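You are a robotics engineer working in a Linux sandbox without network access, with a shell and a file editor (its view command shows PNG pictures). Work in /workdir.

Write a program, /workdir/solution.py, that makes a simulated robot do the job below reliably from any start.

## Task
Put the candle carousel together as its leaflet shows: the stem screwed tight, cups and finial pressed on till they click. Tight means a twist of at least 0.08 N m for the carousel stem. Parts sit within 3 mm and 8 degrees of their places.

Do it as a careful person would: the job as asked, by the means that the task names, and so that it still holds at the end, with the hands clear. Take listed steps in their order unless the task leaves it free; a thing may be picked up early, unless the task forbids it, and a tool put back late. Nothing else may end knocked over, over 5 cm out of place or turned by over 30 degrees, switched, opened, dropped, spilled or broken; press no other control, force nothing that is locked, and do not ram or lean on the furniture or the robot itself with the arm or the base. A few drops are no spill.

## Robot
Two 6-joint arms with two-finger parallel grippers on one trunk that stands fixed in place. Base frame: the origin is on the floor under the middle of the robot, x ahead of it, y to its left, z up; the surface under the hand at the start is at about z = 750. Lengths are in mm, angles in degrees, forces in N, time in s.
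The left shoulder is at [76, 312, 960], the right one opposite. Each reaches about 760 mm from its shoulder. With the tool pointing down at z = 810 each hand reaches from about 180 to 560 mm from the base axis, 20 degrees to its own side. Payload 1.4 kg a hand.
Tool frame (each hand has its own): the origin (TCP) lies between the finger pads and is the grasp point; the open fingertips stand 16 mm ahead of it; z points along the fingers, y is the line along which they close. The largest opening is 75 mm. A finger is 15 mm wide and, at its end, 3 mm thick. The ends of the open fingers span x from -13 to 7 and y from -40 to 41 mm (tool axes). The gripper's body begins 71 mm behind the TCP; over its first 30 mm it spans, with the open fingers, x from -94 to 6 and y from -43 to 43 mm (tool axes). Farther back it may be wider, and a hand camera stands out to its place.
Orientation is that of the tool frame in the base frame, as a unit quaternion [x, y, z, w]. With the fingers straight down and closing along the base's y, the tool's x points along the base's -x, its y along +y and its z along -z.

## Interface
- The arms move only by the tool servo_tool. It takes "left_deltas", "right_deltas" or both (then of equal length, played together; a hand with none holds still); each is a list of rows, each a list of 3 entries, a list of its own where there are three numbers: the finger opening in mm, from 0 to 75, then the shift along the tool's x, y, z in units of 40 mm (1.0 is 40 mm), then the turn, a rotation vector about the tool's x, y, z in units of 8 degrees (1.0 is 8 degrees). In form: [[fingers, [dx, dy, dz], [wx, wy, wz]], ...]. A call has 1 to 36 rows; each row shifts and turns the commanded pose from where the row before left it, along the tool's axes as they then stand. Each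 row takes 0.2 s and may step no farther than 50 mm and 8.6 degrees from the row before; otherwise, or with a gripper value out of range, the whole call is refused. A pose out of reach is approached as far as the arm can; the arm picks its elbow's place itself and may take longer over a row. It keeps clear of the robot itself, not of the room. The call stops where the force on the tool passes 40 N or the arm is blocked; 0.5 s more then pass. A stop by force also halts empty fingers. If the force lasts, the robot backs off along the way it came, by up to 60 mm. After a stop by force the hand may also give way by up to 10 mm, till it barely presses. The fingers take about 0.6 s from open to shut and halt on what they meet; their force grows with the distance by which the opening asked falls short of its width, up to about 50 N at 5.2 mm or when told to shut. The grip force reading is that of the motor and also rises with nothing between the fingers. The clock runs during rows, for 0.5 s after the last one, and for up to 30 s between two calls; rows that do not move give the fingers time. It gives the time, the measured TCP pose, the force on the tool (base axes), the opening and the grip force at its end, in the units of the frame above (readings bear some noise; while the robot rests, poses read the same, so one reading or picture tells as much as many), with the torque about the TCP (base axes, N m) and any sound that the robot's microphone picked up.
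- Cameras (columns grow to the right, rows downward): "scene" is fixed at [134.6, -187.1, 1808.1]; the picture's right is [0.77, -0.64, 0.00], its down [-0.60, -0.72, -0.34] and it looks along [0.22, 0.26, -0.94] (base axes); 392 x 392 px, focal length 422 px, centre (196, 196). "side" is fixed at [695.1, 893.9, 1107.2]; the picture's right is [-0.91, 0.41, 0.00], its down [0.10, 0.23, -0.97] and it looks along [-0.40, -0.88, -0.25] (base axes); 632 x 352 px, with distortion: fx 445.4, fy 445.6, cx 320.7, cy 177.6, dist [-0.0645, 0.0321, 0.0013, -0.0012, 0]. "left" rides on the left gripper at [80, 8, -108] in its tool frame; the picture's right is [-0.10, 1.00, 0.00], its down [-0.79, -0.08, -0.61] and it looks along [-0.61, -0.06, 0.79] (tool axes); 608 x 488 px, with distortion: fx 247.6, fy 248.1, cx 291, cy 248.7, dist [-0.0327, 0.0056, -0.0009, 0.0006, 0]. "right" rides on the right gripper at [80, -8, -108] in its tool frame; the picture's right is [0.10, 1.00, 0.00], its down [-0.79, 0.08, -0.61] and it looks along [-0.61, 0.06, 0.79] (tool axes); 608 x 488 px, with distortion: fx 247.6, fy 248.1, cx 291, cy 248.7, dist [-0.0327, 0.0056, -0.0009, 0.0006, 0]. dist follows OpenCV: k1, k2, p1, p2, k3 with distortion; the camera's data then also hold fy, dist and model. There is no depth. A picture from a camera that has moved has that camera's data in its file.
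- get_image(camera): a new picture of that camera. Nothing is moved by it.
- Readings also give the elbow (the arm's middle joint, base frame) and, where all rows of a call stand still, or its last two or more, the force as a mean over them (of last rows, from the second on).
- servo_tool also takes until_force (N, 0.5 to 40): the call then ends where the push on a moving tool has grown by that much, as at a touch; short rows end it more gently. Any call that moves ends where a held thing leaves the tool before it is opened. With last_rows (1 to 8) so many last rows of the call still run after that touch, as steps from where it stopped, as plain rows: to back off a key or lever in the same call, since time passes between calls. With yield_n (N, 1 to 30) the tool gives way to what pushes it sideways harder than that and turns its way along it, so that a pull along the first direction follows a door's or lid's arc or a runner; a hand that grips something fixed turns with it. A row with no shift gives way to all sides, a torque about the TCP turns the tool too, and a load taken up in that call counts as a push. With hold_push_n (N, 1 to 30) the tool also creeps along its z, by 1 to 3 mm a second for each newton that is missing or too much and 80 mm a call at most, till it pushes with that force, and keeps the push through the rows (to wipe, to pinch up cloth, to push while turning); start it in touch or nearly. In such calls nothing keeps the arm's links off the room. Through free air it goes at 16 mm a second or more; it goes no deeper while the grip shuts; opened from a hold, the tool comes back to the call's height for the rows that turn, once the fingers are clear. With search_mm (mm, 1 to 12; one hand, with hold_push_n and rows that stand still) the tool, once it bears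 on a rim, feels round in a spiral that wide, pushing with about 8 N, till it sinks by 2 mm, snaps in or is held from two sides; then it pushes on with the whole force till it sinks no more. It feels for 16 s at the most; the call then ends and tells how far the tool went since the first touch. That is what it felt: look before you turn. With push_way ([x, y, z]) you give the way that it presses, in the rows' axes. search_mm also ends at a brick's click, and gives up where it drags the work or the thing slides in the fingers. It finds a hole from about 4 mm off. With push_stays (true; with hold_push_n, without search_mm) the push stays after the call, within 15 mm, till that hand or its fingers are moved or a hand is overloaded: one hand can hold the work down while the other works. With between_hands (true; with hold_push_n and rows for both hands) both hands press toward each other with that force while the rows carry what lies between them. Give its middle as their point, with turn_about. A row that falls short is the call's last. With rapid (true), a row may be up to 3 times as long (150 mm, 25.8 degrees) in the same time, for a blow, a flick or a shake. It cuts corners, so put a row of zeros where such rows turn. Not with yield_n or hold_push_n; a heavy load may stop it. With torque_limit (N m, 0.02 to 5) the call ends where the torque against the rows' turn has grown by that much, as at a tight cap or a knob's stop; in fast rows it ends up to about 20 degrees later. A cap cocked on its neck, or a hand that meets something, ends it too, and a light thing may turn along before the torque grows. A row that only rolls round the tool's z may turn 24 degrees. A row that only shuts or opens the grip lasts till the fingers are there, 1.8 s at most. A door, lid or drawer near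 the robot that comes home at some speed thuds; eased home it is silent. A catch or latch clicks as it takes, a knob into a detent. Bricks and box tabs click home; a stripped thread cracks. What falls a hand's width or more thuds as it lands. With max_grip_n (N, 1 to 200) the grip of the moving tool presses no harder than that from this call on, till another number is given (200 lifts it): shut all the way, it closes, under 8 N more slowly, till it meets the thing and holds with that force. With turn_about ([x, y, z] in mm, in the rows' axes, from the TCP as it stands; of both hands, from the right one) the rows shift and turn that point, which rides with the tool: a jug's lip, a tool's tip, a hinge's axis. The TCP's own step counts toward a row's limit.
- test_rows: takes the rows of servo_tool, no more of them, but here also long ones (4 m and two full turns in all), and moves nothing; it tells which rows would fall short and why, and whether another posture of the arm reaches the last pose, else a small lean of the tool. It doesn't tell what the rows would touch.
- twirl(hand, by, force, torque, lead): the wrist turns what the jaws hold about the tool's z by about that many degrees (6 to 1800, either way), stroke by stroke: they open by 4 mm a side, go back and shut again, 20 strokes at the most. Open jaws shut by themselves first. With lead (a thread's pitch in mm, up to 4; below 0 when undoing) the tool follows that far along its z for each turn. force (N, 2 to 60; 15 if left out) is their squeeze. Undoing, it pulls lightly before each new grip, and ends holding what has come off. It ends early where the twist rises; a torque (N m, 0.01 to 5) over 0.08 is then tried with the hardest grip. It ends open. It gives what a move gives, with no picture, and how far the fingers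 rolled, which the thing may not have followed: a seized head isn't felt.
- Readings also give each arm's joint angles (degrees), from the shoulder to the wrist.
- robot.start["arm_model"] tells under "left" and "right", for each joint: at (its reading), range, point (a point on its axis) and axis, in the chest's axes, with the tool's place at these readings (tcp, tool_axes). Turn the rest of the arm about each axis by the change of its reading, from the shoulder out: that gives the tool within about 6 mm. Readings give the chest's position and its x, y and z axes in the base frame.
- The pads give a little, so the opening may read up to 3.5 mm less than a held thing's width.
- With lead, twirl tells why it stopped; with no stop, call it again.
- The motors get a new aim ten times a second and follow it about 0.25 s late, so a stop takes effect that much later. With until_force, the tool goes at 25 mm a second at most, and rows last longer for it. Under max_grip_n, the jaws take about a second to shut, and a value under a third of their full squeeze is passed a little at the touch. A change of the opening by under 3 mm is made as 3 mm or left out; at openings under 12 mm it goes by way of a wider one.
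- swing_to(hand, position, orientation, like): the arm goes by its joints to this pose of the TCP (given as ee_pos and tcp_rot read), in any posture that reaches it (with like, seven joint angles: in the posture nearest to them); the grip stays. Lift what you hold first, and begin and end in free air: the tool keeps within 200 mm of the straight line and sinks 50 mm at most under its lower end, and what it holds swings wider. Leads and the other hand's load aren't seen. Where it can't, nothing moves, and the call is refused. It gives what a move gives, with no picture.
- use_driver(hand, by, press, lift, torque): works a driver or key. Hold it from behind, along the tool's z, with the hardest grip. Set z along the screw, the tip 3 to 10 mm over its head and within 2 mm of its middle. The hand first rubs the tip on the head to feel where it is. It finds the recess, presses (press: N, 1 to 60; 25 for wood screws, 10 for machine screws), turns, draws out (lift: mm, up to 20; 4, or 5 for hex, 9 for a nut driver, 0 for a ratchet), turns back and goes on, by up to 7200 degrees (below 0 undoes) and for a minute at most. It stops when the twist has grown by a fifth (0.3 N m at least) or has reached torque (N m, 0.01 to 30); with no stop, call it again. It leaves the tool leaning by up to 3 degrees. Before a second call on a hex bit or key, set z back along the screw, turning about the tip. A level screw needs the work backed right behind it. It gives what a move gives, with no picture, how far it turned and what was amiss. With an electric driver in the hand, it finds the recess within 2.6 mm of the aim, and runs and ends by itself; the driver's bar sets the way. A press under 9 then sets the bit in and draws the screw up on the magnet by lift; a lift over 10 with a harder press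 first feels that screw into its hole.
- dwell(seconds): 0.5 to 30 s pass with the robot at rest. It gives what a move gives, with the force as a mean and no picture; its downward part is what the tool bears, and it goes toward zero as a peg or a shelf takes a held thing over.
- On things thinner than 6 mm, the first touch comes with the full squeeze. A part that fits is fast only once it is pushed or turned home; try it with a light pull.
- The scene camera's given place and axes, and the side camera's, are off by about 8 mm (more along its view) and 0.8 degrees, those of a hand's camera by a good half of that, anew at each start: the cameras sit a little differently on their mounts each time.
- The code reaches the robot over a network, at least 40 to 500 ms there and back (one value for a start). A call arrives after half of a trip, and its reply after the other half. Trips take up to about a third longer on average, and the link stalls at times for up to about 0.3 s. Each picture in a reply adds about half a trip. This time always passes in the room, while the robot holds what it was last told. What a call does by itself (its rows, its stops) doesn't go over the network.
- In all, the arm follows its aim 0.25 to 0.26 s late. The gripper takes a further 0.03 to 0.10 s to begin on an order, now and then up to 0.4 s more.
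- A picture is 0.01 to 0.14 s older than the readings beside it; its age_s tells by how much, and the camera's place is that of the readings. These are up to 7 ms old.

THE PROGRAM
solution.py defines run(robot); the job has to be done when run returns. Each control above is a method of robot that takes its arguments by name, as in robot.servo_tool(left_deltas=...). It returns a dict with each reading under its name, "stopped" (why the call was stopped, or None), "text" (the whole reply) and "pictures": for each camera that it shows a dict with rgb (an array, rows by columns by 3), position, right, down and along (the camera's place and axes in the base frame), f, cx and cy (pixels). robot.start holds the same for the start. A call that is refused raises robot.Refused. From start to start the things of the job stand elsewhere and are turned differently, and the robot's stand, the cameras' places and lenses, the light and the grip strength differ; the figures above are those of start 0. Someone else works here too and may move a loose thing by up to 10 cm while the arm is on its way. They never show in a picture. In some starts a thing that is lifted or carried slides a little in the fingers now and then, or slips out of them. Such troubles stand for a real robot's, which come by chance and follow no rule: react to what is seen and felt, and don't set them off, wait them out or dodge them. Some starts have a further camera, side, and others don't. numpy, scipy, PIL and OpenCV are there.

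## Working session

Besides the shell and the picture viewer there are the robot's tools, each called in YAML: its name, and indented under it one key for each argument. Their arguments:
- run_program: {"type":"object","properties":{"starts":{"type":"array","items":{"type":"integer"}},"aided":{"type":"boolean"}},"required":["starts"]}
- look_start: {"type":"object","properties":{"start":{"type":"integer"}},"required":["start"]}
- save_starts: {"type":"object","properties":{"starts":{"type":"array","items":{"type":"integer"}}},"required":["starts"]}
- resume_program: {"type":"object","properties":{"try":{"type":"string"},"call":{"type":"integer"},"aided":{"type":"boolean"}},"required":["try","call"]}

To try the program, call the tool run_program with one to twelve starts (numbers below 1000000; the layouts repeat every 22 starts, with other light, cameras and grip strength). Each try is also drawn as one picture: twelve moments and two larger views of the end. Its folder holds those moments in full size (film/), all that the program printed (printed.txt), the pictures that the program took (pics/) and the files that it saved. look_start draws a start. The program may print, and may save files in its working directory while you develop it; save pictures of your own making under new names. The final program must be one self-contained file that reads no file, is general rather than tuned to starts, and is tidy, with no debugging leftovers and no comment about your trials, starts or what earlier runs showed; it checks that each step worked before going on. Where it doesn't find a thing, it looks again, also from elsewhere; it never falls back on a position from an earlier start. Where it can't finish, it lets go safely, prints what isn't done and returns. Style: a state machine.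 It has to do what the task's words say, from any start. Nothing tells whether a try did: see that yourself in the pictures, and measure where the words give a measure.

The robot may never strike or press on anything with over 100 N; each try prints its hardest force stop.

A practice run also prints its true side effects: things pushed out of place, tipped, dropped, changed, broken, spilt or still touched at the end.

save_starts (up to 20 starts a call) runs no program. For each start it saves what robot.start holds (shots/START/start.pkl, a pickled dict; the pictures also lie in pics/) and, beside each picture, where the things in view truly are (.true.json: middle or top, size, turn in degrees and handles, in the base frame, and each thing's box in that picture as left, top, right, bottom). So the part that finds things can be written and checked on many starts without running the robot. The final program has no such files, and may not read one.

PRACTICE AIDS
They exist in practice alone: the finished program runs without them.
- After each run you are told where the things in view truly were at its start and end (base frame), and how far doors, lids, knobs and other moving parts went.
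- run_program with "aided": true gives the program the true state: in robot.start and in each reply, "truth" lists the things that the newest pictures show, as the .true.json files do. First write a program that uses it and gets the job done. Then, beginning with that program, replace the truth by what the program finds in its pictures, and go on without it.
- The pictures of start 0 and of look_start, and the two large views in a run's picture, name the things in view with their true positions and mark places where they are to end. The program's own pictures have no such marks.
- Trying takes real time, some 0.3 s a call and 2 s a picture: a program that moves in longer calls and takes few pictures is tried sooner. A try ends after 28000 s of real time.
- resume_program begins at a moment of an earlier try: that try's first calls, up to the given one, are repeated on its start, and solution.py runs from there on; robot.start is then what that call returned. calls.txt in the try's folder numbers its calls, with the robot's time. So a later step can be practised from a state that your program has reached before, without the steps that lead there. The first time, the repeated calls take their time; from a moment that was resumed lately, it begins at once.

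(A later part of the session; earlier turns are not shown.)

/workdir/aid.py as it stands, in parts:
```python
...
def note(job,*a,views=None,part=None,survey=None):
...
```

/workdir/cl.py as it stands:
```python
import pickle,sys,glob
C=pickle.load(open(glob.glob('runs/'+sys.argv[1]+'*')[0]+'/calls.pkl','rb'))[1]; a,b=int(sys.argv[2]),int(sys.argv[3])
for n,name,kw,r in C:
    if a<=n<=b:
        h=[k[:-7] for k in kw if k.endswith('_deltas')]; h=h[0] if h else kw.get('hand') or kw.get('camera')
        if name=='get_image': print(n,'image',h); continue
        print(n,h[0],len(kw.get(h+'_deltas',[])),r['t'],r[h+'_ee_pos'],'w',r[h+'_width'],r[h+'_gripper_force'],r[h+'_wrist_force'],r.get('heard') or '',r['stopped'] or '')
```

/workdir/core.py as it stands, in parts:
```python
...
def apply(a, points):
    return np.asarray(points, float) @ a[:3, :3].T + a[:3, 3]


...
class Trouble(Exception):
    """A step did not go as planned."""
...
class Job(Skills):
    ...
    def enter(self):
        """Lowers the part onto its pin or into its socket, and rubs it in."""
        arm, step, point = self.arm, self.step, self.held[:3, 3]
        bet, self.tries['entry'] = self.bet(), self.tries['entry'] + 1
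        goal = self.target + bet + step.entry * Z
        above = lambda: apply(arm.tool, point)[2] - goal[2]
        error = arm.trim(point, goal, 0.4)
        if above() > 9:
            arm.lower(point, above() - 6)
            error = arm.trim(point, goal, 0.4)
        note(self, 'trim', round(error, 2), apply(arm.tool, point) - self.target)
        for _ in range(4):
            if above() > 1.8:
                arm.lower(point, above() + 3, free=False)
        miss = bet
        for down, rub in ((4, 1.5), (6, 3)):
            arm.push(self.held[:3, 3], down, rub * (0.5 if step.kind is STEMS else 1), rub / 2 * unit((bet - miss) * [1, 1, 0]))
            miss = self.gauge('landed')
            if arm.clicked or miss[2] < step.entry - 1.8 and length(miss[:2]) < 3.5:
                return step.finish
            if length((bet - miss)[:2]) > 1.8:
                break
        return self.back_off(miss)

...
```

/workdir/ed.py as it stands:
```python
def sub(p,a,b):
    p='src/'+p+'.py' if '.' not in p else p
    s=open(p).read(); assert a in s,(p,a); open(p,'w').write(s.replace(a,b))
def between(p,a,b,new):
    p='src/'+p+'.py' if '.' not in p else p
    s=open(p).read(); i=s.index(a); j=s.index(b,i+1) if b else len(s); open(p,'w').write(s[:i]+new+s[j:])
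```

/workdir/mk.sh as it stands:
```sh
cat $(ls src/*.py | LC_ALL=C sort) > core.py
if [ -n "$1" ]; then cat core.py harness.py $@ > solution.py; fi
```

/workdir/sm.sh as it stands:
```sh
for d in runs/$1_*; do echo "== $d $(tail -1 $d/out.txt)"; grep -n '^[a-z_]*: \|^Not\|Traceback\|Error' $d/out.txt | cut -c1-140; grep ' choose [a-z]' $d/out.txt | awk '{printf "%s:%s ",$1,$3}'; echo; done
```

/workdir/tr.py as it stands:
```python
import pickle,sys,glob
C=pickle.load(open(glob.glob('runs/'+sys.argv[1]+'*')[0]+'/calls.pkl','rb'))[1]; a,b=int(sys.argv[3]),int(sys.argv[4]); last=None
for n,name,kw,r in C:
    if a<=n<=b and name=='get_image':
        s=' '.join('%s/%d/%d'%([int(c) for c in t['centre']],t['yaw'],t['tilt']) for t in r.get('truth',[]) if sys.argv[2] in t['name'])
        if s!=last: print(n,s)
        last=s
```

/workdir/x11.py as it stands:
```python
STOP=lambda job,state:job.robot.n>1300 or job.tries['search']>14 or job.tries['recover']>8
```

run_program:
  starts: [2,3,5,12,15]
  aided: true

```text
start 2: the program ran to its end; ended at 315 s after 128 calls; force stops 0; side effects: none; picture: runs/039_start2/film.png
truly, at the start (base frame, mm): carousel plinth middle [484.0, 50.0, 766.0], turned -90.0 degrees; carousel candle middle [422.0, 325.0, 798.0], turned 90.0 degrees; carousel candle middle [512.0, 325.0, 798.0], turned 90.0 degrees; carousel candle middle [422.0, 375.0, 798.0], turned 90.0 degrees; carousel candle middle [512.0, 375.0, 798.0], turned 90.0 degrees; wooden fir tree middle [507.0, -275.0, 795.0], turned -90.0 degrees; wooden fir tree middle [427.0, -225.0, 795.0], turned -90.0 degrees; vane wheel middle [467.0, -145.0, 776.0], turned -90.0 degrees; candle cup middle [429.0, 161.0, 765.0], turned 57.0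 degrees; candle cup middle [492.0, 191.0, 780.0], turned 171.0 degrees; candle cup middle [427.0, 270.0, 780.0], turned 90.0 degrees; candle cup middle [507.0, 270.0, 780.0], turned 90.0 degrees; carousel stem middle [427.0, -275.0, 836.0], turned -90.0 degrees; finial middle [371.0, -253.0, 758.0], turned 169.0 degrees; trimmings board middle [467.0, -195.0, 762.0], turned -180.0 degrees; candle board middle [467.0, 295.0, 767.0], turned 0.0 degrees
truly, at the end (base frame, mm): carousel plinth middle [484.0, 51.0, 766.0], turned -90.0 degrees; carousel candle middle [422.0, 325.0, 798.0], turned 90.0 degrees; carousel candle middle [512.0, 325.0, 798.0], turned 90.0 degrees; carousel candle middle [422.0, 375.0, 798.0], turned 90.0 degrees; carousel candle middle [512.0, 375.0, 798.0], turned 90.0 degrees; wooden fir tree middle [507.0, -275.0, 795.0], turned -90.0 degrees; wooden fir tree middle [427.0, -225.0, 795.0], turned -90.0 degrees; vane wheel middle [467.0, -145.0, 776.0], turned -90.0 degrees; candle cup middle [429.0, 161.0, 765.0], turned 57.0 degrees; candle cup middle [492.0, 191.0, 780.0], turned 171.0 degrees; candle cup middle [427.0, 270.0, 780.0], turned 90.0 degrees; candle cup middle [507.0, 270.0, 780.0], turned 90.0 degrees; carousel stem middle [484.0, 51.0, 844.0], turned 123.0 degrees; finial middle [371.0, -253.0, 758.0], turned 169.0 degrees; candle board middle [467.0, 295.0, 767.0], turned 0.0 degrees; trimmings board middle [467.0, -195.0, 762.0], turned 180.0 degrees

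start 3: the program ran to its end; ended at 1115 s after 443 calls; force stops 0; side effects: none; picture: runs/039_start3/film.png
truly, at the start (base frame, mm): carousel plinth middle [515.0, 104.0, 766.0], turned -95.0 degrees; carousel candle middle [422.0, 375.0, 798.0], turned 90.0 degrees; carousel candle middle [512.0, 375.0, 798.0], turned 90.0 degrees; carousel candle middle [422.0, 425.0, 798.0], turned 90.0 degrees; carousel candle middle [512.0, 425.0, 798.0], turned 90.0 degrees; wooden fir tree middle [507.0, -225.0, 795.0], turned -90.0 degrees; wooden fir tree middle [427.0, -175.0, 795.0], turned -90.0 degrees; vane wheel middle [467.0, -95.0, 776.0], turned -90.0 degrees; candle cup middle [394.0, 264.0, 780.0], turned 86.0 degrees; candle cup middle [507.0, 260.0, 780.0], turned 90.0 degrees; candle cup middle [427.0, 320.0, 780.0], turned 90.0 degrees; candle cup middle [481.0, 314.0, 780.0], turned -121.0 degrees; carousel stem middle [427.0, -225.0, 836.0], turned -90.0 degrees; finial middle [507.0, -175.0, 781.0], turned -90.0 degrees; candle board middle [467.0, 345.0, 767.0], turned 0.0 degrees; trimmings board middle [467.0, -145.0, 762.0], turned -180.0 degrees
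truly, at the end (base frame, mm): carousel plinth middle [511.0, 104.0, 766.0], turned -100.0 degrees; carousel candle middle [422.0, 375.0, 798.0], turned 90.0 degrees; carousel candle middle [512.0, 375.0, 798.0], turned 90.0 degrees; carousel candle middle [422.0, 425.0, 798.0], turned 90.0 degrees; carousel candle middle [512.0, 425.0, 798.0], turned 90.0 degrees; wooden fir tree middle [507.0, -225.0, 795.0], turned -90.0 degrees; wooden fir tree middle [427.0, -175.0, 795.0], turned -90.0 degrees; vane wheel middle [467.0, -95.0, 776.0], turned -90.0 degrees; candle cup middle [567.0, 143.0, 784.0], turned -111.0 degrees; candle cup middle [507.0, 260.0, 780.0], turned 90.0 degrees; candle cup middle [325.0, 63.0, 764.0], turned 29.0 degrees; candle cup middle [481.0, 314.0, 780.0], turned -121.0 degrees; carousel stem middle [511.0, 104.0, 841.0], turned -31.0 degrees; finial middle [507.0, -175.0, 781.0], turned -90.0 degrees; candle board middle [467.0, 345.0, 767.0], turned 0.0 degrees; trimmings board middle [467.0, -145.0, 762.0], turned -180.0 degrees

start 5: the program ran to its end; ended at 2218 s after 1009 calls; force stops 0; side effects: none; picture: runs/039_start5/film.png
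truly, at the start (base frame, mm): carousel plinth middle [484.0, 100.0, 766.0], turned -90.0 degrees; carousel candle middle [428.0, 375.0, 798.0], turned 88.0 degrees; carousel candle middle [518.0, 372.0, 798.0], turned 88.0 degrees; carousel candle middle [429.0, 425.0, 798.0], turned 88.0 degrees; carousel candle middle [519.0, 422.0, 798.0], turned 88.0 degrees; wooden fir tree middle [522.0, -169.0, 795.0], turned -98.0 degrees; wooden fir tree middle [427.0, -175.0, 795.0], turned -90.0 degrees; vane wheel middle [467.0, -77.0, 776.0], turned -14.0 degrees; candle cup middle [404.0, 242.0, 780.0], turned 67.0 degrees; candle cup middle [476.0, 218.0, 766.0], turned 9.0 degrees; candle cup middle [400.0, 309.0, 780.0], turned -176.0 degrees; candle cup middle [486.0, 328.0, 780.0], turned 130.0 degrees; carousel stem middle [427.0, -225.0, 836.0], turned -90.0 degrees; finial middle [465.0, -187.0, 774.0], turned 35.0 degrees; candle board middle [472.0, 344.0, 767.0], turned -2.0 degrees; trimmings board middle [467.0, -145.0, 762.0], turned -180.0 degrees
truly, at the end (base frame, mm): carousel plinth middle [481.0, 99.0, 766.0], turned -97.0 degrees; carousel candle middle [523.0, 46.0, 815.0], turned 60.0 degrees; carousel candle middle [440.0, 152.0, 815.0], turned 62.0 degrees; carousel candle middle [428.0, 58.0, 815.0], turned -31.0 degrees; carousel candle middle [534.0, 141.0, 815.0], turned 30.0 degrees; wooden fir tree middle [473.0, 30.0, 799.0], turned -56.0 degrees; wooden fir tree middle [489.0, 169.0, 799.0], turned -48.0 degrees; vane wheel middle [481.0, 99.0, 891.0], turned 17.0 degrees; candle cup middle [535.0, 141.0, 784.0], turned 78.0 degrees; candle cup middle [428.0, 57.0, 784.0], turned 85.0 degrees; candle cup middle [523.0, 46.0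, 784.0], turned 138.0 degrees; candle cup middle [439.0, 152.0, 784.0], turned -125.0 degrees; carousel stem middle [481.0, 99.0, 841.0], turned -28.0 degrees; finial middle [481.0, 99.0, 917.0], turned -179.0 degrees; candle board middle [472.0, 344.0, 767.0], turned -2.0 degrees; trimmings board middle [467.0, -145.0, 762.0], turned 180.0 degrees

start 12: the program ran to its end; ended at 2690 s after 1192 calls; force stops 1, the hardest at 40 N; side effects: none; picture: runs/039_start12/film.png
truly, at the start (base frame, mm): carousel plinth middle [553.0, -59.0, 766.0], turned -90.0 degrees; carousel candle middle [472.0, 225.0, 798.0], turned 90.0 degrees; carousel candle middle [562.0, 225.0, 798.0], turned 90.0 degrees; carousel candle middle [472.0, 275.0, 798.0], turned 90.0 degrees; carousel candle middle [562.0, 275.0, 798.0], turned 90.0 degrees; wooden fir tree middle [383.0, -210.0, 763.0], turned -86.0 degrees; wooden fir tree middle [396.0, -314.0, 763.0], turned -81.0 degrees; vane wheel middle [542.0, -243.0, 776.0], turned 2.0 degrees; candle cup middle [504.0, 61.0, 765.0], turned 173.0 degrees; candle cup middle [563.0, 117.0, 780.0], turned -95.0 degrees; candle cup middle [451.0, 182.0, 780.0], turned -51.0 degrees; candle cup middle [557.0, 170.0, 780.0], turned 90.0 degrees; carousel stem middle [477.0, -375.0, 836.0], turned -90.0 degrees; finial middle [603.0, -337.0, 758.0], turned -148.0 degrees; blue gym shorts middle [420.0, 648.0, 785.0], its own corners (two of the hem, then the upper outer ends) [[451.0, 691.0, 755.0], [353.0, 671.0, 755.0], [354.0, 709.0, 774.0], [430.0, 758.0, 756.0]], the middle of its top edge [334.0, 646.0, 807.0], 21% lying open; shallow washing basket middle [410.0, 640.0, 772.0], turned 0.0 degrees
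truly, at the end (base frame, mm): carousel plinth middle [548.0, -97.0, 766.0], turned -86.0 degrees; carousel candle middle [599.0, -142.0, 815.0], turned 94.0 degrees; carousel candle middle [497.0, -52.0, 815.0], turned 61.0 degrees; carousel candle middle [593.0, -47.0, 815.0], turned 41.0 degrees; carousel candle middle [503.0, -148.0, 815.0], turned 49.0 degrees; wooden fir tree middle [552.0, -167.0, 799.0], turned -92.0 degrees; wooden fir tree middle [544.0, -27.0, 799.0], turned -56.0 degrees; vane wheel middle [548.0, -97.0, 891.0], turned 1.0 degrees; candle cup middle [503.0, -148.0, 784.0], turned -129.0 degrees; candle cup middle [593.0, -46.0, 784.0], turned -139.0 degrees; candle cup middle [599.0, -142.0, 784.0], turned -69.0 degrees; candle cup middle [497.0, -52.0, 784.0], turned 76.0 degrees; carousel stem middle [548.0, -97.0, 841.0], turned -28.0 degrees; finial middle [548.0, -97.0, 917.0], turned 138.0 degrees; trimmings board middle [517.0, -299.0, 762.0], turned 179.0 degrees; blue gym shorts middle [420.0, 648.0, 785.0], its own corners (two of the hem, then the upper outer ends) [[451.0, 691.0, 755.0], [353.0, 671.0, 755.0], [354.0, 709.0, 774.0], [430.0, 758.0, 756.0]], the middle of its top edge [334.0, 646.0, 807.0], 21% lying open

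start 15: the program ran to its end; ended at 2126 s after 962 calls; force stops 0; side effects: none; picture: runs/039_start15/film.png
truly, at the start (base frame, mm): carousel plinth middle [490.0, -50.0, 766.0], turned -90.0 degrees; carousel candle middle [472.0, 225.0, 798.0], turned 90.0 degrees; carousel candle middle [562.0, 225.0, 798.0], turned 90.0 degrees; carousel candle middle [472.0, 275.0, 798.0], turned 90.0 degrees; carousel candle middle [562.0, 275.0, 798.0], turned 90.0 degrees; wooden fir tree middle [654.0, -298.0, 763.0], turned 95.0 degrees; wooden fir tree middle [477.0, -325.0, 795.0], turned -90.0 degrees; vane wheel middle [517.0, -245.0, 776.0], turned -90.0 degrees; candle cup middle [493.0, 105.0, 780.0], turned -120.0 degrees; candle cup middle [557.0, 110.0, 780.0], turned 90.0 degrees; candle cup middle [477.0, 170.0, 780.0], turned 90.0 degrees; candle cup middle [557.0, 170.0, 780.0], turned 90.0 degrees; carousel stem middle [477.0, -375.0, 836.0], turned -90.0 degrees; finial middle [614.0, -288.0, 758.0], turned 35.0 degrees; blue gym shorts middle [420.0, 648.0, 785.0], its own corners (two of the hem, then the upper outer ends) [[451.0, 691.0, 755.0], [353.0, 671.0, 755.0], [354.0, 709.0, 774.0], [430.0, 758.0, 756.0]], the middle of its top edge [334.0, 646.0, 807.0], 21% lying open; shallow washing basket middle [410.0, 640.0, 772.0], turned 0.0 degrees
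truly, at the end (base frame, mm): carousel plinth middle [477.0, -49.0, 766.0], turned -89.0 degrees; carousel candle middle [526.0, -96.0, 815.0], turned 90.0 degrees; carousel candle middle [430.0, -98.0, 815.0], turned 62.0 degrees; carousel candle middle [524.0, 0.0, 815.0], turned 40.0 degrees; carousel candle middle [428.0, -2.0, 815.0], turned 50.0 degrees; wooden fir tree middle [478.0, -118.0, 799.0], turned 75.0 degrees; wooden fir tree middle [475.0, 21.0, 799.0], turned -98.0 degrees; vane wheel middle [477.0, -49.0, 891.0], turned -67.0 degrees; candle cup middle [524.0, 0.0, 784.0], turned 127.0 degrees; candle cup middle [429.0, -98.0, 784.0], turned 73.0 degrees; candle cup middle [525.0, -96.0, 784.0], turned 64.0 degrees; candle cup middle [428.0, -2.0, 784.0], turned -73.0 degrees; carousel stem middle [477.0, -49.0, 841.0], turned 11.0 degrees; finial middle [477.0, -49.0, 917.0], turned 109.0 degrees; trimmings board middle [517.0, -295.0, 762.0], turned 180.0 degrees; blue gym shorts middle [420.0, 648.0, 785.0], its own corners (two of the hem, then the upper outer ends) [[451.0, 691.0, 755.0], [353.0, 671.0, 755.0], [354.0, 709.0, 774.0], [430.0, 758.0, 756.0]], the middle of its top edge [334.0, 646.0, 807.0], 21% lying open
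```

```bash
cd /workdir; export OMP_NUM_THREADS=1; sh sm.sh 039 | cut -c1-200 | grep -v "^[0-9]*:choose"; for s in 12 15; do python tr.py 039_start$s 'carousel plinth' 0 2000 | tr '\n' ' ' | cut -c1-1500; echo; done
```

```text
== runs/039_start12 end cpu 383.951770478
105:press: test drop
163:grasp: the fingers have missed the cup
222:sink: stopped in row 7 (left hand): the held thing left the tool; the commanded pose is now the measured one
250:grasp: stopped in row 2 (right hand): the force on the tool passed its limit at 40 N (the readings are from after the stop); the command
272:aim: the plinth is not where it was
277:aim: the plinth is not where it was
368:sink: test drop
457:sink: test drop
489:press: test drop
== runs/039_start15 end cpu 326.940337956
111:press: test drop
125:grasp: the fingers have missed the cup
225:sink: test drop
278:sink: test drop
358:sink: test drop
400:press: test drop
== runs/039_start2 end cpu 74.274669722
61:Not done: stem, cup, cup, cup, cup, tree, tree, candle, candle, candle, candle, vane wheel, finial
== runs/039_start3 end cpu 113.203623018
97:press: test drop
111:grasp: the fingers have missed the cup
149:Not done: cup, cup, cup, tree, tree, candle, candle, candle, candle, vane wheel, finial
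== runs/039_start5 end cpu 350.475469878
123:press: test drop
178:grasp: the fingers have missed the cup
248:sink: test drop
295:sink: test drop
380:sink: test drop
385:inspect: the plinth is not where it was
407:press: test drop
3 [553, -59, 766]/-90/0 63 [553, -60, 766]/-90/0 275 [554, -60, 766]/-90/0 291 [553, -60, 766]/-90/0 293 [554, -60, 766]/-90/0 295 [552, -59, 766]/-94/0 573 [552, -59, 766]/-95/0 664 [552, -62, 766]/-95/0 672 [550, -69, 766]/-93/0 675 [548, -72, 766]/-92/0 680 [550, -95, 766]/-88/0 692 [550, -96, 766]/-88/0 750 [548, -97, 766]/-87/0 799 [548, -97, 766]/-86/0 959 [548, -97, 766]/-87/0 986 [548, -97, 766]/-86/0 

4 [490, -50, 766]/-90/0 76 [490, -50, 767]/-90/0 79 [484, -54, 766]/-90/0 90 [483, -53, 767]/-90/0 93 [483, -54, 766]/-91/0 326 [482, -54, 766]/-93/0 386 [477, -49, 766]/-89/0 399 [476, -49, 766]/-89/0 417 [477, -49, 766]/-89/0 815 [476, -49, 766]/-89/0 958 [477, -49, 766]/-89/0 
```

```bash
cd /workdir; export OMP_NUM_THREADS=1; awk '$1>=630 && $1<=700' runs/039_start12/out.txt | grep -v "anchor\| sight " | cut -c1-190; sed -n 215,255p runs/039_start12/out.txt | grep "^[a-z]*:" ; python cl.py 039_start12 655 682 | cut -c1-190
```

```text
658 trim 3.51 [ 8.92  7.07 41.28] 
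665 landed m [0.53 0.41] miss [14.15 19.99 23.24] lean [0.25 2.99] own [ 0.  -5.5 -1. ] T [569, 29, 822] -2 3 P [552, -62] -95
669 hover m [0.5  0.36] miss [14.49 20.21 23.66] lean [0.25 3.  ] own [ 0.8 -1.6  1.5] T [569, 29, 822] -2 3 P [552, -62] -95
673 hover m [0.48 0.38] miss [11.64 16.73 29.28] lean [-1.28 -2.12] own [-4.3 -5.4  0.7] T [559, 16, 828] 1 3 P [550, -69] -93
676 > relocate cpu 175
681 > recover cpu 181
684 > carry cpu 181
685 > watch cpu 181
688 > relocate cpu 185
693 > recover cpu 192
696 > carry cpu 192
697 > watch cpu 192
700 hover m [0.44 0.35] miss [ -3.31 -15.31  26.32] lean [-1.85  3.98] own [3.3 3.5 3.9] T [543, -39, 825] -55 6 P [550, -96] -88
sink: stopped in row 7 (left hand): the held thing left the tool; the commanded pose is now the measured one
grasp: stopped in row 2 (right hand): the force on the tool passed its limit at 40 N (the readings are from after the stop); the commanded pose is now the measured one
655 r 8 1433.4 [559.4, 18.3, 828.5] w 24.9 26.0 [1.8, 4.3, 1.9]  
656 r 7 1435.5 [559.4, 18.0, 828.6] w 24.9 26.1 [2.0, 2.5, 1.6]  
657 r 7 1437.5 [559.2, 17.9, 828.7] w 24.9 26.3 [-0.3, 2.1, 2.1]  
658 r 7 1439.6 [558.9, 17.6, 829.0] w 24.9 26.1 [1.5, 1.9, 2.2]  
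659 r 14 1443.1 [562.1, 20.3, 821.1] w 24.9 25.9 [-0.4, 1.1, 4.3]  
660 r 12 1446.2 [565.9, 22.7, 816.9] w 24.9 26.1 [-1.5, 1.9, 4.1]  
661 r 11 1449.1 [565.4, 24.6, 812.5] w 24.9 25.9 [-1.0, 1.2, 4.1]  
662 r 10 1451.7 [566.0, 25.1, 812.1] w 24.9 26.2 [-0.4, 1.4, 2.6]  
663 r 17 1455.8 [563.7, 25.4, 809.7] w 24.9 26.3 [-0.8, 1.1, 7.1]  
664 image left
665 image right
666 r 4 1458.7 [565.0, 25.6, 811.7] w 24.9 26.5 [0.5, 3.4, 2.3]  
667 r 6 1460.6 [565.3, 25.7, 812.0] w 24.9 26.1 [0.5, 0.7, 0.8]  
668 image left
669 image right
670 r 0 1462.8 [565.3, 26.8, 812.9] w 24.9 26.3 [0.3, 1.5, 1.0]  
671 r 10 1465.5 [556.1, 12.8, 815.9] w 24.9 26.3 [1.0, 3.4, 1.6]  
672 image left
673 image right
674 r 9 1469.3 [552.5, 6.6, 817.7] w 24.9 26.3 [-0.1, 2.1, 2.4]  
675 image left
676 image right
677 r 11 1473.0 [542.1, -12.5, 832.1] w 24.9 26.2 [1.7, 0.5, -0.6]  
678 r 24 1478.6 [271.2, -391.8, 986.7] w 24.9 26.5 [-1.2, 0.8, -0.1]  
679 l 19 1483.3 [479.9, 64.5, 961.3] w 75.0 0.1 [-0.4, 1.4, -1.2]  
680 image left
681 l 20 1493.9 [267.2, 397.3, 989.3] w 75.0 0.1 [-0.7, -0.4, 0.7]  
682 l 3 1495.2 [267.3, 396.9, 989.2] w 75.0 0.1 [0.1, -0.3, -0.4]  
```

```bash
cd /workdir; export OMP_NUM_THREADS=1; awk '$1>=58 && $1<=100' runs/039_start15/out.txt | grep -v "anchor\| sight " | cut -c1-190; echo; sed -n 108,128p runs/039_start15/out.txt | cut -c1-170; python cl.py 039_start15 374 392 | cut -c1-170
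```

```text
61 landed m [0.93 0.72 0.64] miss [ 1.44 -2.9   8.2 ] lean [-0.31  1.55] own [-3.1  1.3 -0.7] T [490, -51, 851] 9 2 P [490, -50] -90
65 hover m [0.93 0.8  0.67] miss [ 0.68 -3.19 14.78] lean [-0.06  1.82] own [-0.1  0.9  1.9] T [489, -51, 857] 9 2 P [490, -50] -90
68 trim 0.16 [ 2.36  1.37 15.74] 
73 landed m [0.94 0.75 0.63] miss [-1.01  0.7   8.03] lean [0.61 1.28] own [-1.1 -0.6 -0.9] T [488, -48, 850] 9 2 P [490, -50] -90
76 landed m [0.93 0.78 0.59] miss [ 0.05 -0.32  6.6 ] lean [0.45 1.04] own [-0.9 -1.4  1. ] T [490, -49, 845] 10 1 P [490, -50] -90
80 hover m [0.93 0.75 0.69] miss [ 3.29  1.98 10.25] lean [ 0.67 -0.38] own [-6.4 -0.9  1.6] T [486, -52, 853] 11 0 P [484, -54] -90
83 hover m [0.93 0.75 0.68] miss [ 0.13  4.63 16.72] lean [-0.9   0.23] own [-1.7 -3.3  2.2] T [482, -49, 859] 11 1 P [484, -54] -90
87 trim 0.15 [ 2.66  2.52 16.88] 
91 landed m [0.92 0.61 0.67] miss [0.5  0.71 1.92] lean [-0.06  0.57] own [-2.8 -1.   1.1] T [483, -53, 845] 12 0 P [483, -53] -90
93 turned 60 0.68 [  0.05 177.7 ] T [483, -54, 844] -48 0 P [483, -54] -91

358 landed m [0.69 0.68 0.53] miss [-0.2   0.18  1.29] lean [-1.2   0.24] own [-0.8  0.8 -0.7] T [532, -8, 785] -152 2 P [482, -54] -93
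358 > press cpu 97
362 DROP cup 0.0 
press: test drop
362 > recover cpu 97
365 > trace cpu 97
365 > withdraw cpu 97
367 > search cpu 97
367 > choose cpu 97
367 choose cup [532. -27. 787.] 0 l c23 l-29 a7 -44/29>-44/29 seat 23 
367 > sight cpu 100
370 anchor plinth 0.89 [-1.2 -0.3 -0.5 -0.7 -0.1 -0.4] 
370  target cup 0.85 [-0.5  0.1 -1.1 -0.   0.  -0. ] T [532, -8, 785] -152 0 P [482, -54] -93
370 > grasp cpu 100
372 anchor trimmings board 0.59 [-1.1 -5.6  1.3  0.   0.4 -0.3] 
372 anchor plinth 0.76 [ 0.1 -0.9  0.3 -0.5 -0.   0.3] 
372  above 0.76 [ 0.7  0.8 -0.5  0.  -0.   0. ] T [532, -8, 785] -152 0 P [482, -54] -93
grasp: the fingers have missed the cup
380 > recover cpu 101
382 > withdraw cpu 101
384 > search cpu 101
374 l 9 757.8 [533.7, -3.5, 797.5] w 32.3 0.2 [-0.8, 0.2, -0.6]  
375 l 2 758.7 [532.5, -2.6, 792.2] w 32.3 0.0 [-1.1, 0.4, -1.3]  
376 l 2 759.7 [532.5, -2.9, 792.3] w 32.3 0.1 [-2.3, 1.9, -0.2]  
377 l 2 760.9 [532.1, -3.3, 792.5] w 32.3 0.1 [0.1, -0.4, 0.0]  
378 l 2 761.8 [532.5, -2.8, 792.8] w 32.3 0.0 [2.8, -1.0, 1.1]  
379 l 3 763.0 [532.4, -3.5, 794.7] w 32.3 0.2 [-0.8, 0.2, -0.2]  
380 l 8 765.2 [537.9, -6.9, 796.9] w 0.0 38.9 [1.2, -1.6, 0.0]  
381 l 3 766.4 [538.0, -7.2, 796.9] w 0.0 38.7 [0.0, 0.6, -1.0]  
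382 r 3 767.6 [308.5, -387.3, 990.8] w 74.9 0.1 [-0.5, -0.2, 0.2]  
383 l 3 768.7 [537.9, -7.3, 796.9] w 32.1 0.0 [0.7, -0.4, 0.0]  
384 l 11 771.5 [537.0, -7.2, 832.2] w 32.1 0.1 [4.1, -1.5, 1.4]  
385 l 23 779.6 [452.3, 66.6, 839.7] w 74.6 0.0 [-0.8, -0.4, -0.7]  
386 image left
387 l 25 786.0 [522.4, 5.4, 834.3] w 32.1 0.0 [-0.1, -0.9, -0.8]  
388 image left
389 l 8 788.6 [526.7, 4.1, 816.8] w 32.1 0.0 [-2.4, 1.3, 0.0]  
390 l 9 791.0 [523.7, 5.8, 805.1] w 32.1 0.0 [-1.0, 0.1, 0.6]  
391 l 2 792.0 [524.2, 6.7, 805.2] w 32.1 0.1 [-1.0, 0.1, 0.1]  
392 l 2 792.9 [524.4, 7.0, 805.2] w 32.1 0.1 [-0.4, 0.8, -0.3]  
```

```bash
cd /workdir; export OMP_NUM_THREADS=1; for s in 3 5 12; do grep -B12 -A14 "missed the cup" runs/039_start$s/out.txt | grep -v "anchor\| sight \| > " | cut -c1-170; echo; done;  sed -n 128,145p runs/039_start15/out.txt | cut -c1-170
```

```text
365 choose cup [564. 140. 786.] 0 l c20 l-19 a10 -50/19>-50/19 seat 20 
367  target cup 0.83 [-1.  -2.   0.8 -0.1 -0.1  0. ] T [567, 144, 785] -109 0 P [511, 104] -100
369  above 0.71 [ 1.9  3.3 -1.8 -0.1 -0.   0. ] T [567, 144, 785] -109 0 P [511, 104] -100
grasp: the fingers have missed the cup
384 choose cup [565. 138. 781.] 0 l c21 l-19 a13 -49/20>-49/19 seat 21 
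386  target cup 0.85 [-2.   0.4  5.  -0.  -0.  -0. ] T [566, 143, 785] -110 0 P [511, 104] -100
388  above 0.59 [ 0.4  3.8 -0.2 -0.  -0.  -0. ] T [566, 143, 785] -110 0 P [511, 104] -100
391 grip 1.2 17.0 51.8 
396 hover m [0.69 0.87 0.36] miss [ 6.37  4.2  18.2 ] lean [-1.43  0.13] own [-0.3 -1.7  0.8] T [573, 147, 802] -111 1 P [511, 104] -100

517 press 13 [-0.28 -0.34  1.55] None None 
518 press 17 [ 0.42 -0.14  0.57] None snap 
521 choose cup [491. 324. 782.] 0 l c12 l0 a7 0/0>0/0 seat 12 
525  target cup 0.82 [-1.2 -1.1 -1.2  0.  -0.   0. ] T [486, 328, 780] 130 0 P [481, 99] -97
527  above 0.85 [ 1.1  0.9 -0.4 -0.  -0.1 -0. ] T [486, 328, 780] 130 0 P [481, 99] -97
grasp: the fingers have missed the cup
541 choose cup [490. 323. 778.] 0 l c13 l0 a13 0/0>0/0 seat 13 
543  target cup 0.82 [-3.4  4.2  2.8  0.  -0.1 -0. ] T [484, 328, 780] 117 0 P [481, 99] -97
545  above 0.88 [ 0.9 -4.5 -0.4  0.  -0.   0. ] T [484, 328, 780] 117 0 P [481, 99] -97
549 grip 1.0 16.8 60.0 

421 press 13 [ 0.72  0.65 -0.4 ] None snap 
424 choose cup [588. 147. 782.] 0 l c21 l-29 a7 -20/29>-47/29 seat 21 
427  target cup 0.83 [-3.6 -1.  -1.8  0.  -0.   0. ] T [557, 170, 780] 90 0 P [552, -59] -94
429  above 0.76 [ 1.  -0.7  0.3  0.2  0.1  0. ] T [557, 170, 780] 90 0 P [552, -59] -94
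grasp: the fingers have missed the cup
450 choose cup [584. 146. 781.] 0 l c21 l-29 a10 0/29>-46/29 seat 21 
453  target cup 0.83 [ 4.3 -1.8 -0.4  0.  -0.1 -0. ] T [560, 168, 780] 95 0 P [552, -59] -94
455  above 0.73 [-0.2 -1.1  0.2  0.1  0.1  0. ] T [560, 168, 780] 95 0 P [552, -59] -94
458 grip 1.7 16.9 53.9 

384 > search cpu 101
384 > choose cpu 101
384 choose cup [533. -27. 784.] 0 l c24 l-29 a10 -44/30>-54/29 seat 24 
384 > sight cpu 104
386 anchor plinth 0.76 [-5.7  5.  -0.7 -0.4  0.   3.6] 
386  target cup 0.83 [-8.   9.7  0.9 -0.  -0.1  0. ] T [523, 0, 785] 123 0 P [477, -49] -89
386 > grasp cpu 104
388 anchor trimmings board 0.64 [ 0.7 -2.4  2.7  0.3 -0.1 -0.1] 
388 anchor plinth 0.72 [-2.1  2.4  0.6 -0.3 -0.1  1.7] 
388  above 0.8 [-1.4  0.6  0.5  0.1  0.  -0. ] T [523, 0, 785] 123 0 P [477, -49] -89
395 grip 1.7 17.9 54.9 
396 > carry cpu 105
397 > watch cpu 105
400 hover m [0.79 0.75 0.53] miss [ 3.44 -1.58 22.92] lean [-1.6   0.42] own [ 1.7 -0.2  0.8] T [527, -1, 807] 127 2 P [476, -49] -89
404 trim 0.35 [ 2.41 -1.05 12.34] 
408 landed m [0.74 0.72 0.5 ] miss [-0.46  0.21  0.97] lean [ 0.24 -0.23] own [ 0.1  0.7 -1. ] T [523, 0, 785] 127 0 P [476, -49] -89
408 > press cpu 111
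409 press 13 [ 0.49 -0.4   1.57] None None 
```

```bash
cd /workdir; export OMP_NUM_THREADS=1; python cl.py 039_start5 526 550 | cut -c1-170; echo;  python cl.py 039_start12 428 448 | cut -c1-170; echo; python cl.py 039_start3 369 382 | cut -c1-170
```

```text
526 l 9 1061.3 [486.4, 328.8, 835.1] w 31.9 0.1 [1.5, -0.6, -0.1]  
527 image left
528 l 9 1064.1 [493.1, 328.8, 808.2] w 31.9 0.0 [0.7, -0.8, -0.2]  
529 l 9 1066.5 [492.7, 329.5, 807.4] w 31.9 0.0 [-1.1, 0.2, 3.6]  
530 l 9 1068.9 [492.7, 329.5, 807.3] w 31.9 0.0 [-1.5, 0.0, 5.5]  
531 l 8 1071.2 [492.4, 329.5, 807.2] w 31.9 0.0 [-1.9, -1.5, 3.9]  
532 l 8 1073.4 [492.6, 329.8, 807.1] w 31.9 0.0 [-1.3, 0.0, 4.9]  
533 l 8 1075.6 [490.6, 331.3, 806.5] w 31.9 0.1 [-2.3, -0.7, 4.8]  
534 l 8 1077.8 [482.4, 332.6, 790.7] w 31.9 0.1 [1.1, -0.3, -0.7]  
535 l 7 1079.8 [484.7, 328.1, 789.5] w 31.9 0.0 [0.4, 0.5, -0.7]  
536 l 2 1080.8 [484.4, 327.5, 789.7] w 31.9 0.2 [-1.3, 0.3, 0.0]  
537 l 8 1083.1 [484.5, 327.2, 789.6] w 30.0 60.3 [-0.6, 0.8, -0.2]  
538 l 3 1084.3 [484.5, 327.2, 789.6] w 30.0 60.2 [-0.1, 0.6, -0.4]  
539 r 3 1085.5 [306.6, -396.2, 990.3] w 75.0 0.1 [-0.7, -0.1, -0.4]  
540 l 3 1087.2 [484.1, 327.6, 789.6] w 31.9 0.2 [0.1, 0.2, -0.4]  
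541 l 11 1090.1 [482.1, 327.2, 826.8] w 31.9 0.0 [-2.7, 0.4, 0.7]  
542 l 8 1093.6 [486.9, 280.9, 822.7] w 75.0 0.0 [-1.2, 0.3, 0.3]  
543 image left
544 l 9 1097.5 [481.7, 334.5, 834.3] w 32.5 0.0 [-0.6, -0.4, 0.3]  
545 image left
546 l 8 1100.1 [488.3, 327.9, 810.8] w 32.5 0.0 [2.3, -0.4, -1.0]  
547 l 8 1102.3 [483.8, 327.7, 799.8] w 32.5 0.1 [0.1, -0.4, -0.8]  
548 l 2 1103.3 [482.5, 327.8, 796.2] w 32.5 0.0 [1.8, 1.6, -0.2]  
549 l 8 1105.5 [482.9, 328.2, 796.2] w 16.8 60.0 [-0.8, 0.8, -0.1]  
550 l 10 1108.2 [482.6, 328.1, 826.9] w 16.8 60.1 [0.8, 0.5, 0.3]  

428 l 22 904.6 [560.3, 178.3, 817.8] w 31.6 0.0 [1.8, -0.7, 0.3]  
429 image left
430 l 8 907.6 [562.4, 174.0, 793.8] w 31.6 0.1 [-0.1, -0.9, -0.9]  
431 l 2 908.7 [562.2, 173.2, 793.9] w 31.6 0.0 [0.0, 1.3, -0.6]  
432 l 8 911.0 [558.8, 174.3, 783.1] w 31.6 0.0 [-2.3, -0.3, 0.2]  
433 l 2 912.1 [558.7, 174.8, 782.9] w 31.6 0.0 [0.9, -0.3, 0.6]  
434 l 2 913.2 [559.0, 174.8, 782.9] w 31.6 0.0 [-0.3, -0.8, -0.2]  
435 l 2 914.3 [559.1, 175.0, 782.6] w 31.6 0.2 [1.2, -0.2, 1.1]  
436 l 2 915.3 [559.3, 175.5, 782.4] w 31.6 0.0 [0.5, -0.2, 1.0]  
437 l 2 916.4 [559.4, 175.6, 782.6] w 31.6 0.1 [1.2, -0.5, 1.6]  
438 l 2 917.5 [559.3, 175.6, 782.6] w 31.6 0.1 [0.2, -0.8, 0.1]  
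439 l 2 918.6 [559.3, 175.4, 782.6] w 31.6 0.2 [0.1, 0.5, -0.1]  
440 l 2 919.7 [559.3, 175.7, 782.6] w 31.6 0.1 [-0.4, 0.6, -0.9]  
441 l 3 921.0 [560.0, 176.2, 780.9] w 31.6 0.0 [-0.2, -0.5, 0.2]  
442 l 2 922.0 [560.2, 176.7, 781.1] w 31.6 0.7 [0.0, 1.1, 0.6]  
443 l 2 923.1 [560.0, 177.1, 781.3] w 31.6 0.2 [-0.2, 0.0, 0.5]  
444 l 2 924.2 [559.9, 177.3, 781.3] w 31.6 0.2 [-1.8, 1.3, 0.9]  
445 l 2 925.3 [559.3, 177.4, 781.0] w 31.6 0.1 [0.1, 0.3, 0.3]  
446 l 8 927.6 [560.0, 178.4, 781.5] w 26.7 54.1 [-0.1, -0.7, 0.7]  
447 l 3 928.9 [561.7, 176.1, 785.5] w 16.8 53.8 [0.2, 0.3, -1.4]  
448 r 3 930.1 [300.9, -388.2, 990.2] w 31.8 0.0 [0.0, 0.2, 0.6]  

369 image left
370 l 9 912.3 [572.0, 138.1, 822.9] w 32.1 0.0 [1.7, -0.6, -0.4]  
371 l 9 915.0 [567.4, 138.9, 808.5] w 32.1 0.1 [-3.2, -0.5, -1.0]  
372 l 2 916.5 [566.9, 139.2, 806.3] w 32.1 0.0 [-0.7, 0.0, -0.2]  
373 l 2 917.9 [565.7, 139.1, 804.0] w 32.1 0.0 [-3.4, 0.9, -0.5]  
374 l 2 919.3 [568.3, 139.9, 806.9] w 32.1 0.1 [-0.6, 0.0, -0.4]  
375 l 2 920.6 [567.3, 138.9, 805.1] w 32.1 0.1 [1.1, -0.2, 0.0]  
376 l 2 922.0 [566.0, 140.1, 802.4] w 32.1 0.5 [3.9, -0.9, 1.0]  
377 l 2 923.4 [565.9, 140.3, 802.4] w 32.1 0.4 [1.2, 0.4, 0.3]  
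378 l 2 924.8 [565.7, 139.9, 802.3] w 32.1 0.3 [-1.7, 1.3, 0.3]  
379 l 2 926.2 [565.7, 139.3, 802.2] w 32.1 0.7 [3.5, -1.4, -0.2]  
380 l 8 928.8 [565.8, 139.4, 802.1] w 30.2 52.6 [0.6, 0.8, 0.0]  
381 l 3 930.4 [565.9, 139.7, 802.1] w 30.2 52.4 [-0.8, 0.4, -0.1]  
382 r 3 932.0 [304.3, -400.8, 991.4] w 75.1 0.0 [-0.2, 0.7, -0.2]  
```

```bash
cd /workdir; export OMP_NUM_THREADS=1; sed -n 208,272p runs/039_start12/out.txt | grep -v "anchor\| sight " | cut -c1-170
```

```text
512 > grasp cpu 121
514  above 0.76 [-2.4 -0.   0.4  0.   0.1  2. ] T [383, -210, 763] -86 90 P [552, -59] -94
526 grip 4.2 24.9 26.8 
527 > carry cpu 121
529 > watch cpu 122
532 hover m [0.49 0.61 0.43] miss [ 7.79  2.83 24.9 ] lean [-1.97  0.96] own [-2.   0.7  0.2] T [564, 13, 824] -15 2 P [552, -59] -94
538 trim 0.22 [ 1.65 -1.22 18.04] 
542 landed m [0.37 0.6  0.44] miss [-0.28  0.28 12.76] lean [1.78 0.33] own [ 3.8  1.3 -1.4] T [558, 9, 812] -17 2 P [552, -59] -94
545 landed m [0.39 0.59 0.44] miss [ 0.69 -1.37 12.96] lean [1.37 1.26] own [-1.5  0.8 -1.2] T [559, 9, 812] -17 2 P [552, -59] -94
549 hover m [0.49 0.59 0.56] miss [ 3.04 -3.73 26.53] lean [1.48 0.75] own [ 0.3  0.  -0.6] T [561, 7, 825] -17 1 P [552, -59] -94
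552 hover m [0.45 0.61 0.43] miss [ 0.45 -3.01 21.49] lean [-1.64  1.61] own [0.6 1.5 0.2] T [557, 7, 820] -16 2 P [552, -59] -94
555 trim 0.25 [ 2.65 -1.44 20.69] 
559 landed m [0.5  0.59 0.49] miss [-0.38  1.24  3.69] lean [-2.1  -0.41] own [-0.2  0.4  0.1] T [556, 10, 803] -15 3 P [552, -59] -94
559 > sink cpu 131
sink: stopped in row 7 (left hand): the held thing left the tool; the commanded pose is now the measured one
563 > recover cpu 131
567 > withdraw cpu 132
569 > search cpu 132
583 found tree 0.5 [633.  22. 763.] 89 
583 > choose cpu 141
583 choose tree [ 403. -333.  763.] 91 r c17 l39 a13 6/51>-80/39 [ 320. -150.  750.] 46 
585  target tree 0.0 [0. 0. 0. 0. 0. 0.] T [374, -373, 763] 133 90 P [552, -59] -95
585 > search cpu 158
589 found tree 0.75 [ 375. -389.  765.] 89 
589 > choose cpu 160
589 choose tree [ 375. -389.  765.] 89 r c19 l-59 a10 39/29>12/59 seat 19 
591  target tree 0.74 [-0.3 -0.4  0.1 -0.2  0.2  0.3] T [374, -373, 763] 133 90 P [552, -59] -95
591 > grasp cpu 162
593  above 0.71 [ 2.1 -0.  -1.2  0.4 -0.5  0.4] T [374, -373, 763] 133 90 P [552, -59] -95
grasp: stopped in row 2 (right hand): the force on the tool passed its limit at 40 N (the readings are from after the stop); the commanded pose is now the measured one
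597 > recover cpu 162
599 > withdraw cpu 162
601 > search cpu 162
601 > choose cpu 162
601 choose tree [ 376. -389.  764.] 89 r c20 l-59 a10 39/29>12/59 seat 20 
603  target tree 0.75 [ 1.5 -1.9  1.  -0.1  0.1 -1.2] T [375, -374, 763] 132 90 P [552, -59] -95
603 > grasp cpu 164
605  above 0.74 [ 1.   0.2 -0.4  0.  -0.   0.3] T [375, -374, 763] 132 90 P [552, -59] -95
609 grip 1.4 25.1 26.2 
610 > carry cpu 165
613 > watch cpu 165
616 hover m [0.54 0.5 ] miss [ 2.69 17.41 40.91] lean [-3.44 -0.98] own [ 2.6 -3.9 -0. ] T [556, 26, 839] 1 3 P [552, -59] -95
619 hover m [0.51 0.49] miss [ 6.46 17.94 40.92] lean [-3.09 -3.31] own [-1.6  1.4 -0. ] T [559, 25, 839] 2 3 P [552, -59] -95
622 hover m [0.46 0.49] miss [ 6.65 17.41 40.76] lean [-3.06 -3.36] own [-0.8  1.  -0.1] T [559, 25, 839] 2 3 P [552, -59] -95
625 hover m [0.5  0.47] miss [ 6.43 16.91 40.37] lean [-2.88 -3.23] own [-0.1 -0.  -0.2] T [559, 24, 839] 2 3 P [552, -59] -95
628 hover m [0.47 0.48] miss [ 6.45 16.91 40.57] lean [-3.   -3.25] own [-0.3 -0.  -0.4] T [559, 24, 839] 2 3 P [552, -59] -95
658 trim 3.51 [ 8.92  7.07 41.28] 
665 landed m [0.53 0.41] miss [14.15 19.99 23.24] lean [0.25 2.99] own [ 0.  -5.5 -1. ] T [569, 29, 822] -2 3 P [552, -62] -95
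669 hover m [0.5  0.36] miss [14.49 20.21 23.66] lean [0.25 3.  ] own [ 0.8 -1.6  1.5] T [569, 29, 822] -2 3 P [552, -62] -95
673 hover m [0.48 0.38] miss [11.64 16.73 29.28] lean [-1.28 -2.12] own [-4.3 -5.4  0.7] T [559, 16, 828] 1 3 P [550, -69] -93
aim: the plinth is not where it was
```

```bash
cd /workdir; export OMP_NUM_THREADS=1; grep -H " trim " runs/03[3-9]_*/out.txt | awk '{n++; if($3>1.5) print $0} END{print n}' | cut -c1-100; python cl.py 039_start12 592 600 | cut -c1-150; python tr.py 039_start12 'trimmings board' 580 620
```

```text
runs/038_start108/out.txt:521 trim 2.62 [ 0.49 -0.87 14.47] 
runs/039_start12/out.txt:658 trim 3.51 [ 8.92  7.07 41.28] 
runs/039_start12/out.txt:719 trim 7.26 [-3.46 -3.93 17.71] 
runs/039_start12/out.txt:736 trim 2.01 [-0.81 -1.52 12.4 ] 
539
592 r 18 1295.3 [375.2, -363.2, 801.8] w 37.8 0.1 [0.0, -0.6, -1.3]  
593 image right
594 r 8 1298.0 [384.8, -371.2, 782.1] w 37.8 0.0 [-0.5, -0.3, 1.2]  
595 r 6 1299.9 [386.2, -371.9, 782.2] w 37.8 0.2 [0.7, -0.3, -0.4]  
596 r 9 1302.4 [379.5, -367.4, 770.0] w 37.8 0.1 [-0.3, 0.8, -1.0]  
597 r 2 1303.6 [377.6, -366.1, 766.7] w 37.7 0.0 [-1.9, 0.3, 4.2]  stopped in row 2 (right hand): the force on the tool passed its limit at 40 N (the 
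598 l 3 1304.8 [268.5, 399.3, 988.6] w 37.9 0.1 [-0.5, 0.2, 0.0]  
599 r 3 1306.1 [377.7, -366.0, 766.8] w 37.7 0.0 [-1.4, 0.7, 1.8]  
600 r 3 1307.4 [377.9, -365.5, 766.7] w 37.7 0.0 [-0.3, 0.2, 0.1]  
581 [517, -295, 762]/180/0
615 
```

```bash
cd /workdir; export OMP_NUM_THREADS=1; python - <<'E'
from ed import *
sub('h_job',"""        note(self, 'trim', round(error, 2), apply(arm.tool, point) - self.target)
""","""        note(self, 'trim', round(error, 2), apply(arm.tool, point) - self.target)
        if error > 3:
            raise Trouble('the way to the seat is barred')
""")
E
echo "STOP=lambda job,state:job.robot.n>1700" > x11.py; sh mk.sh aid.py x11.py; python -c "import core"
```

```text
(no output)
```

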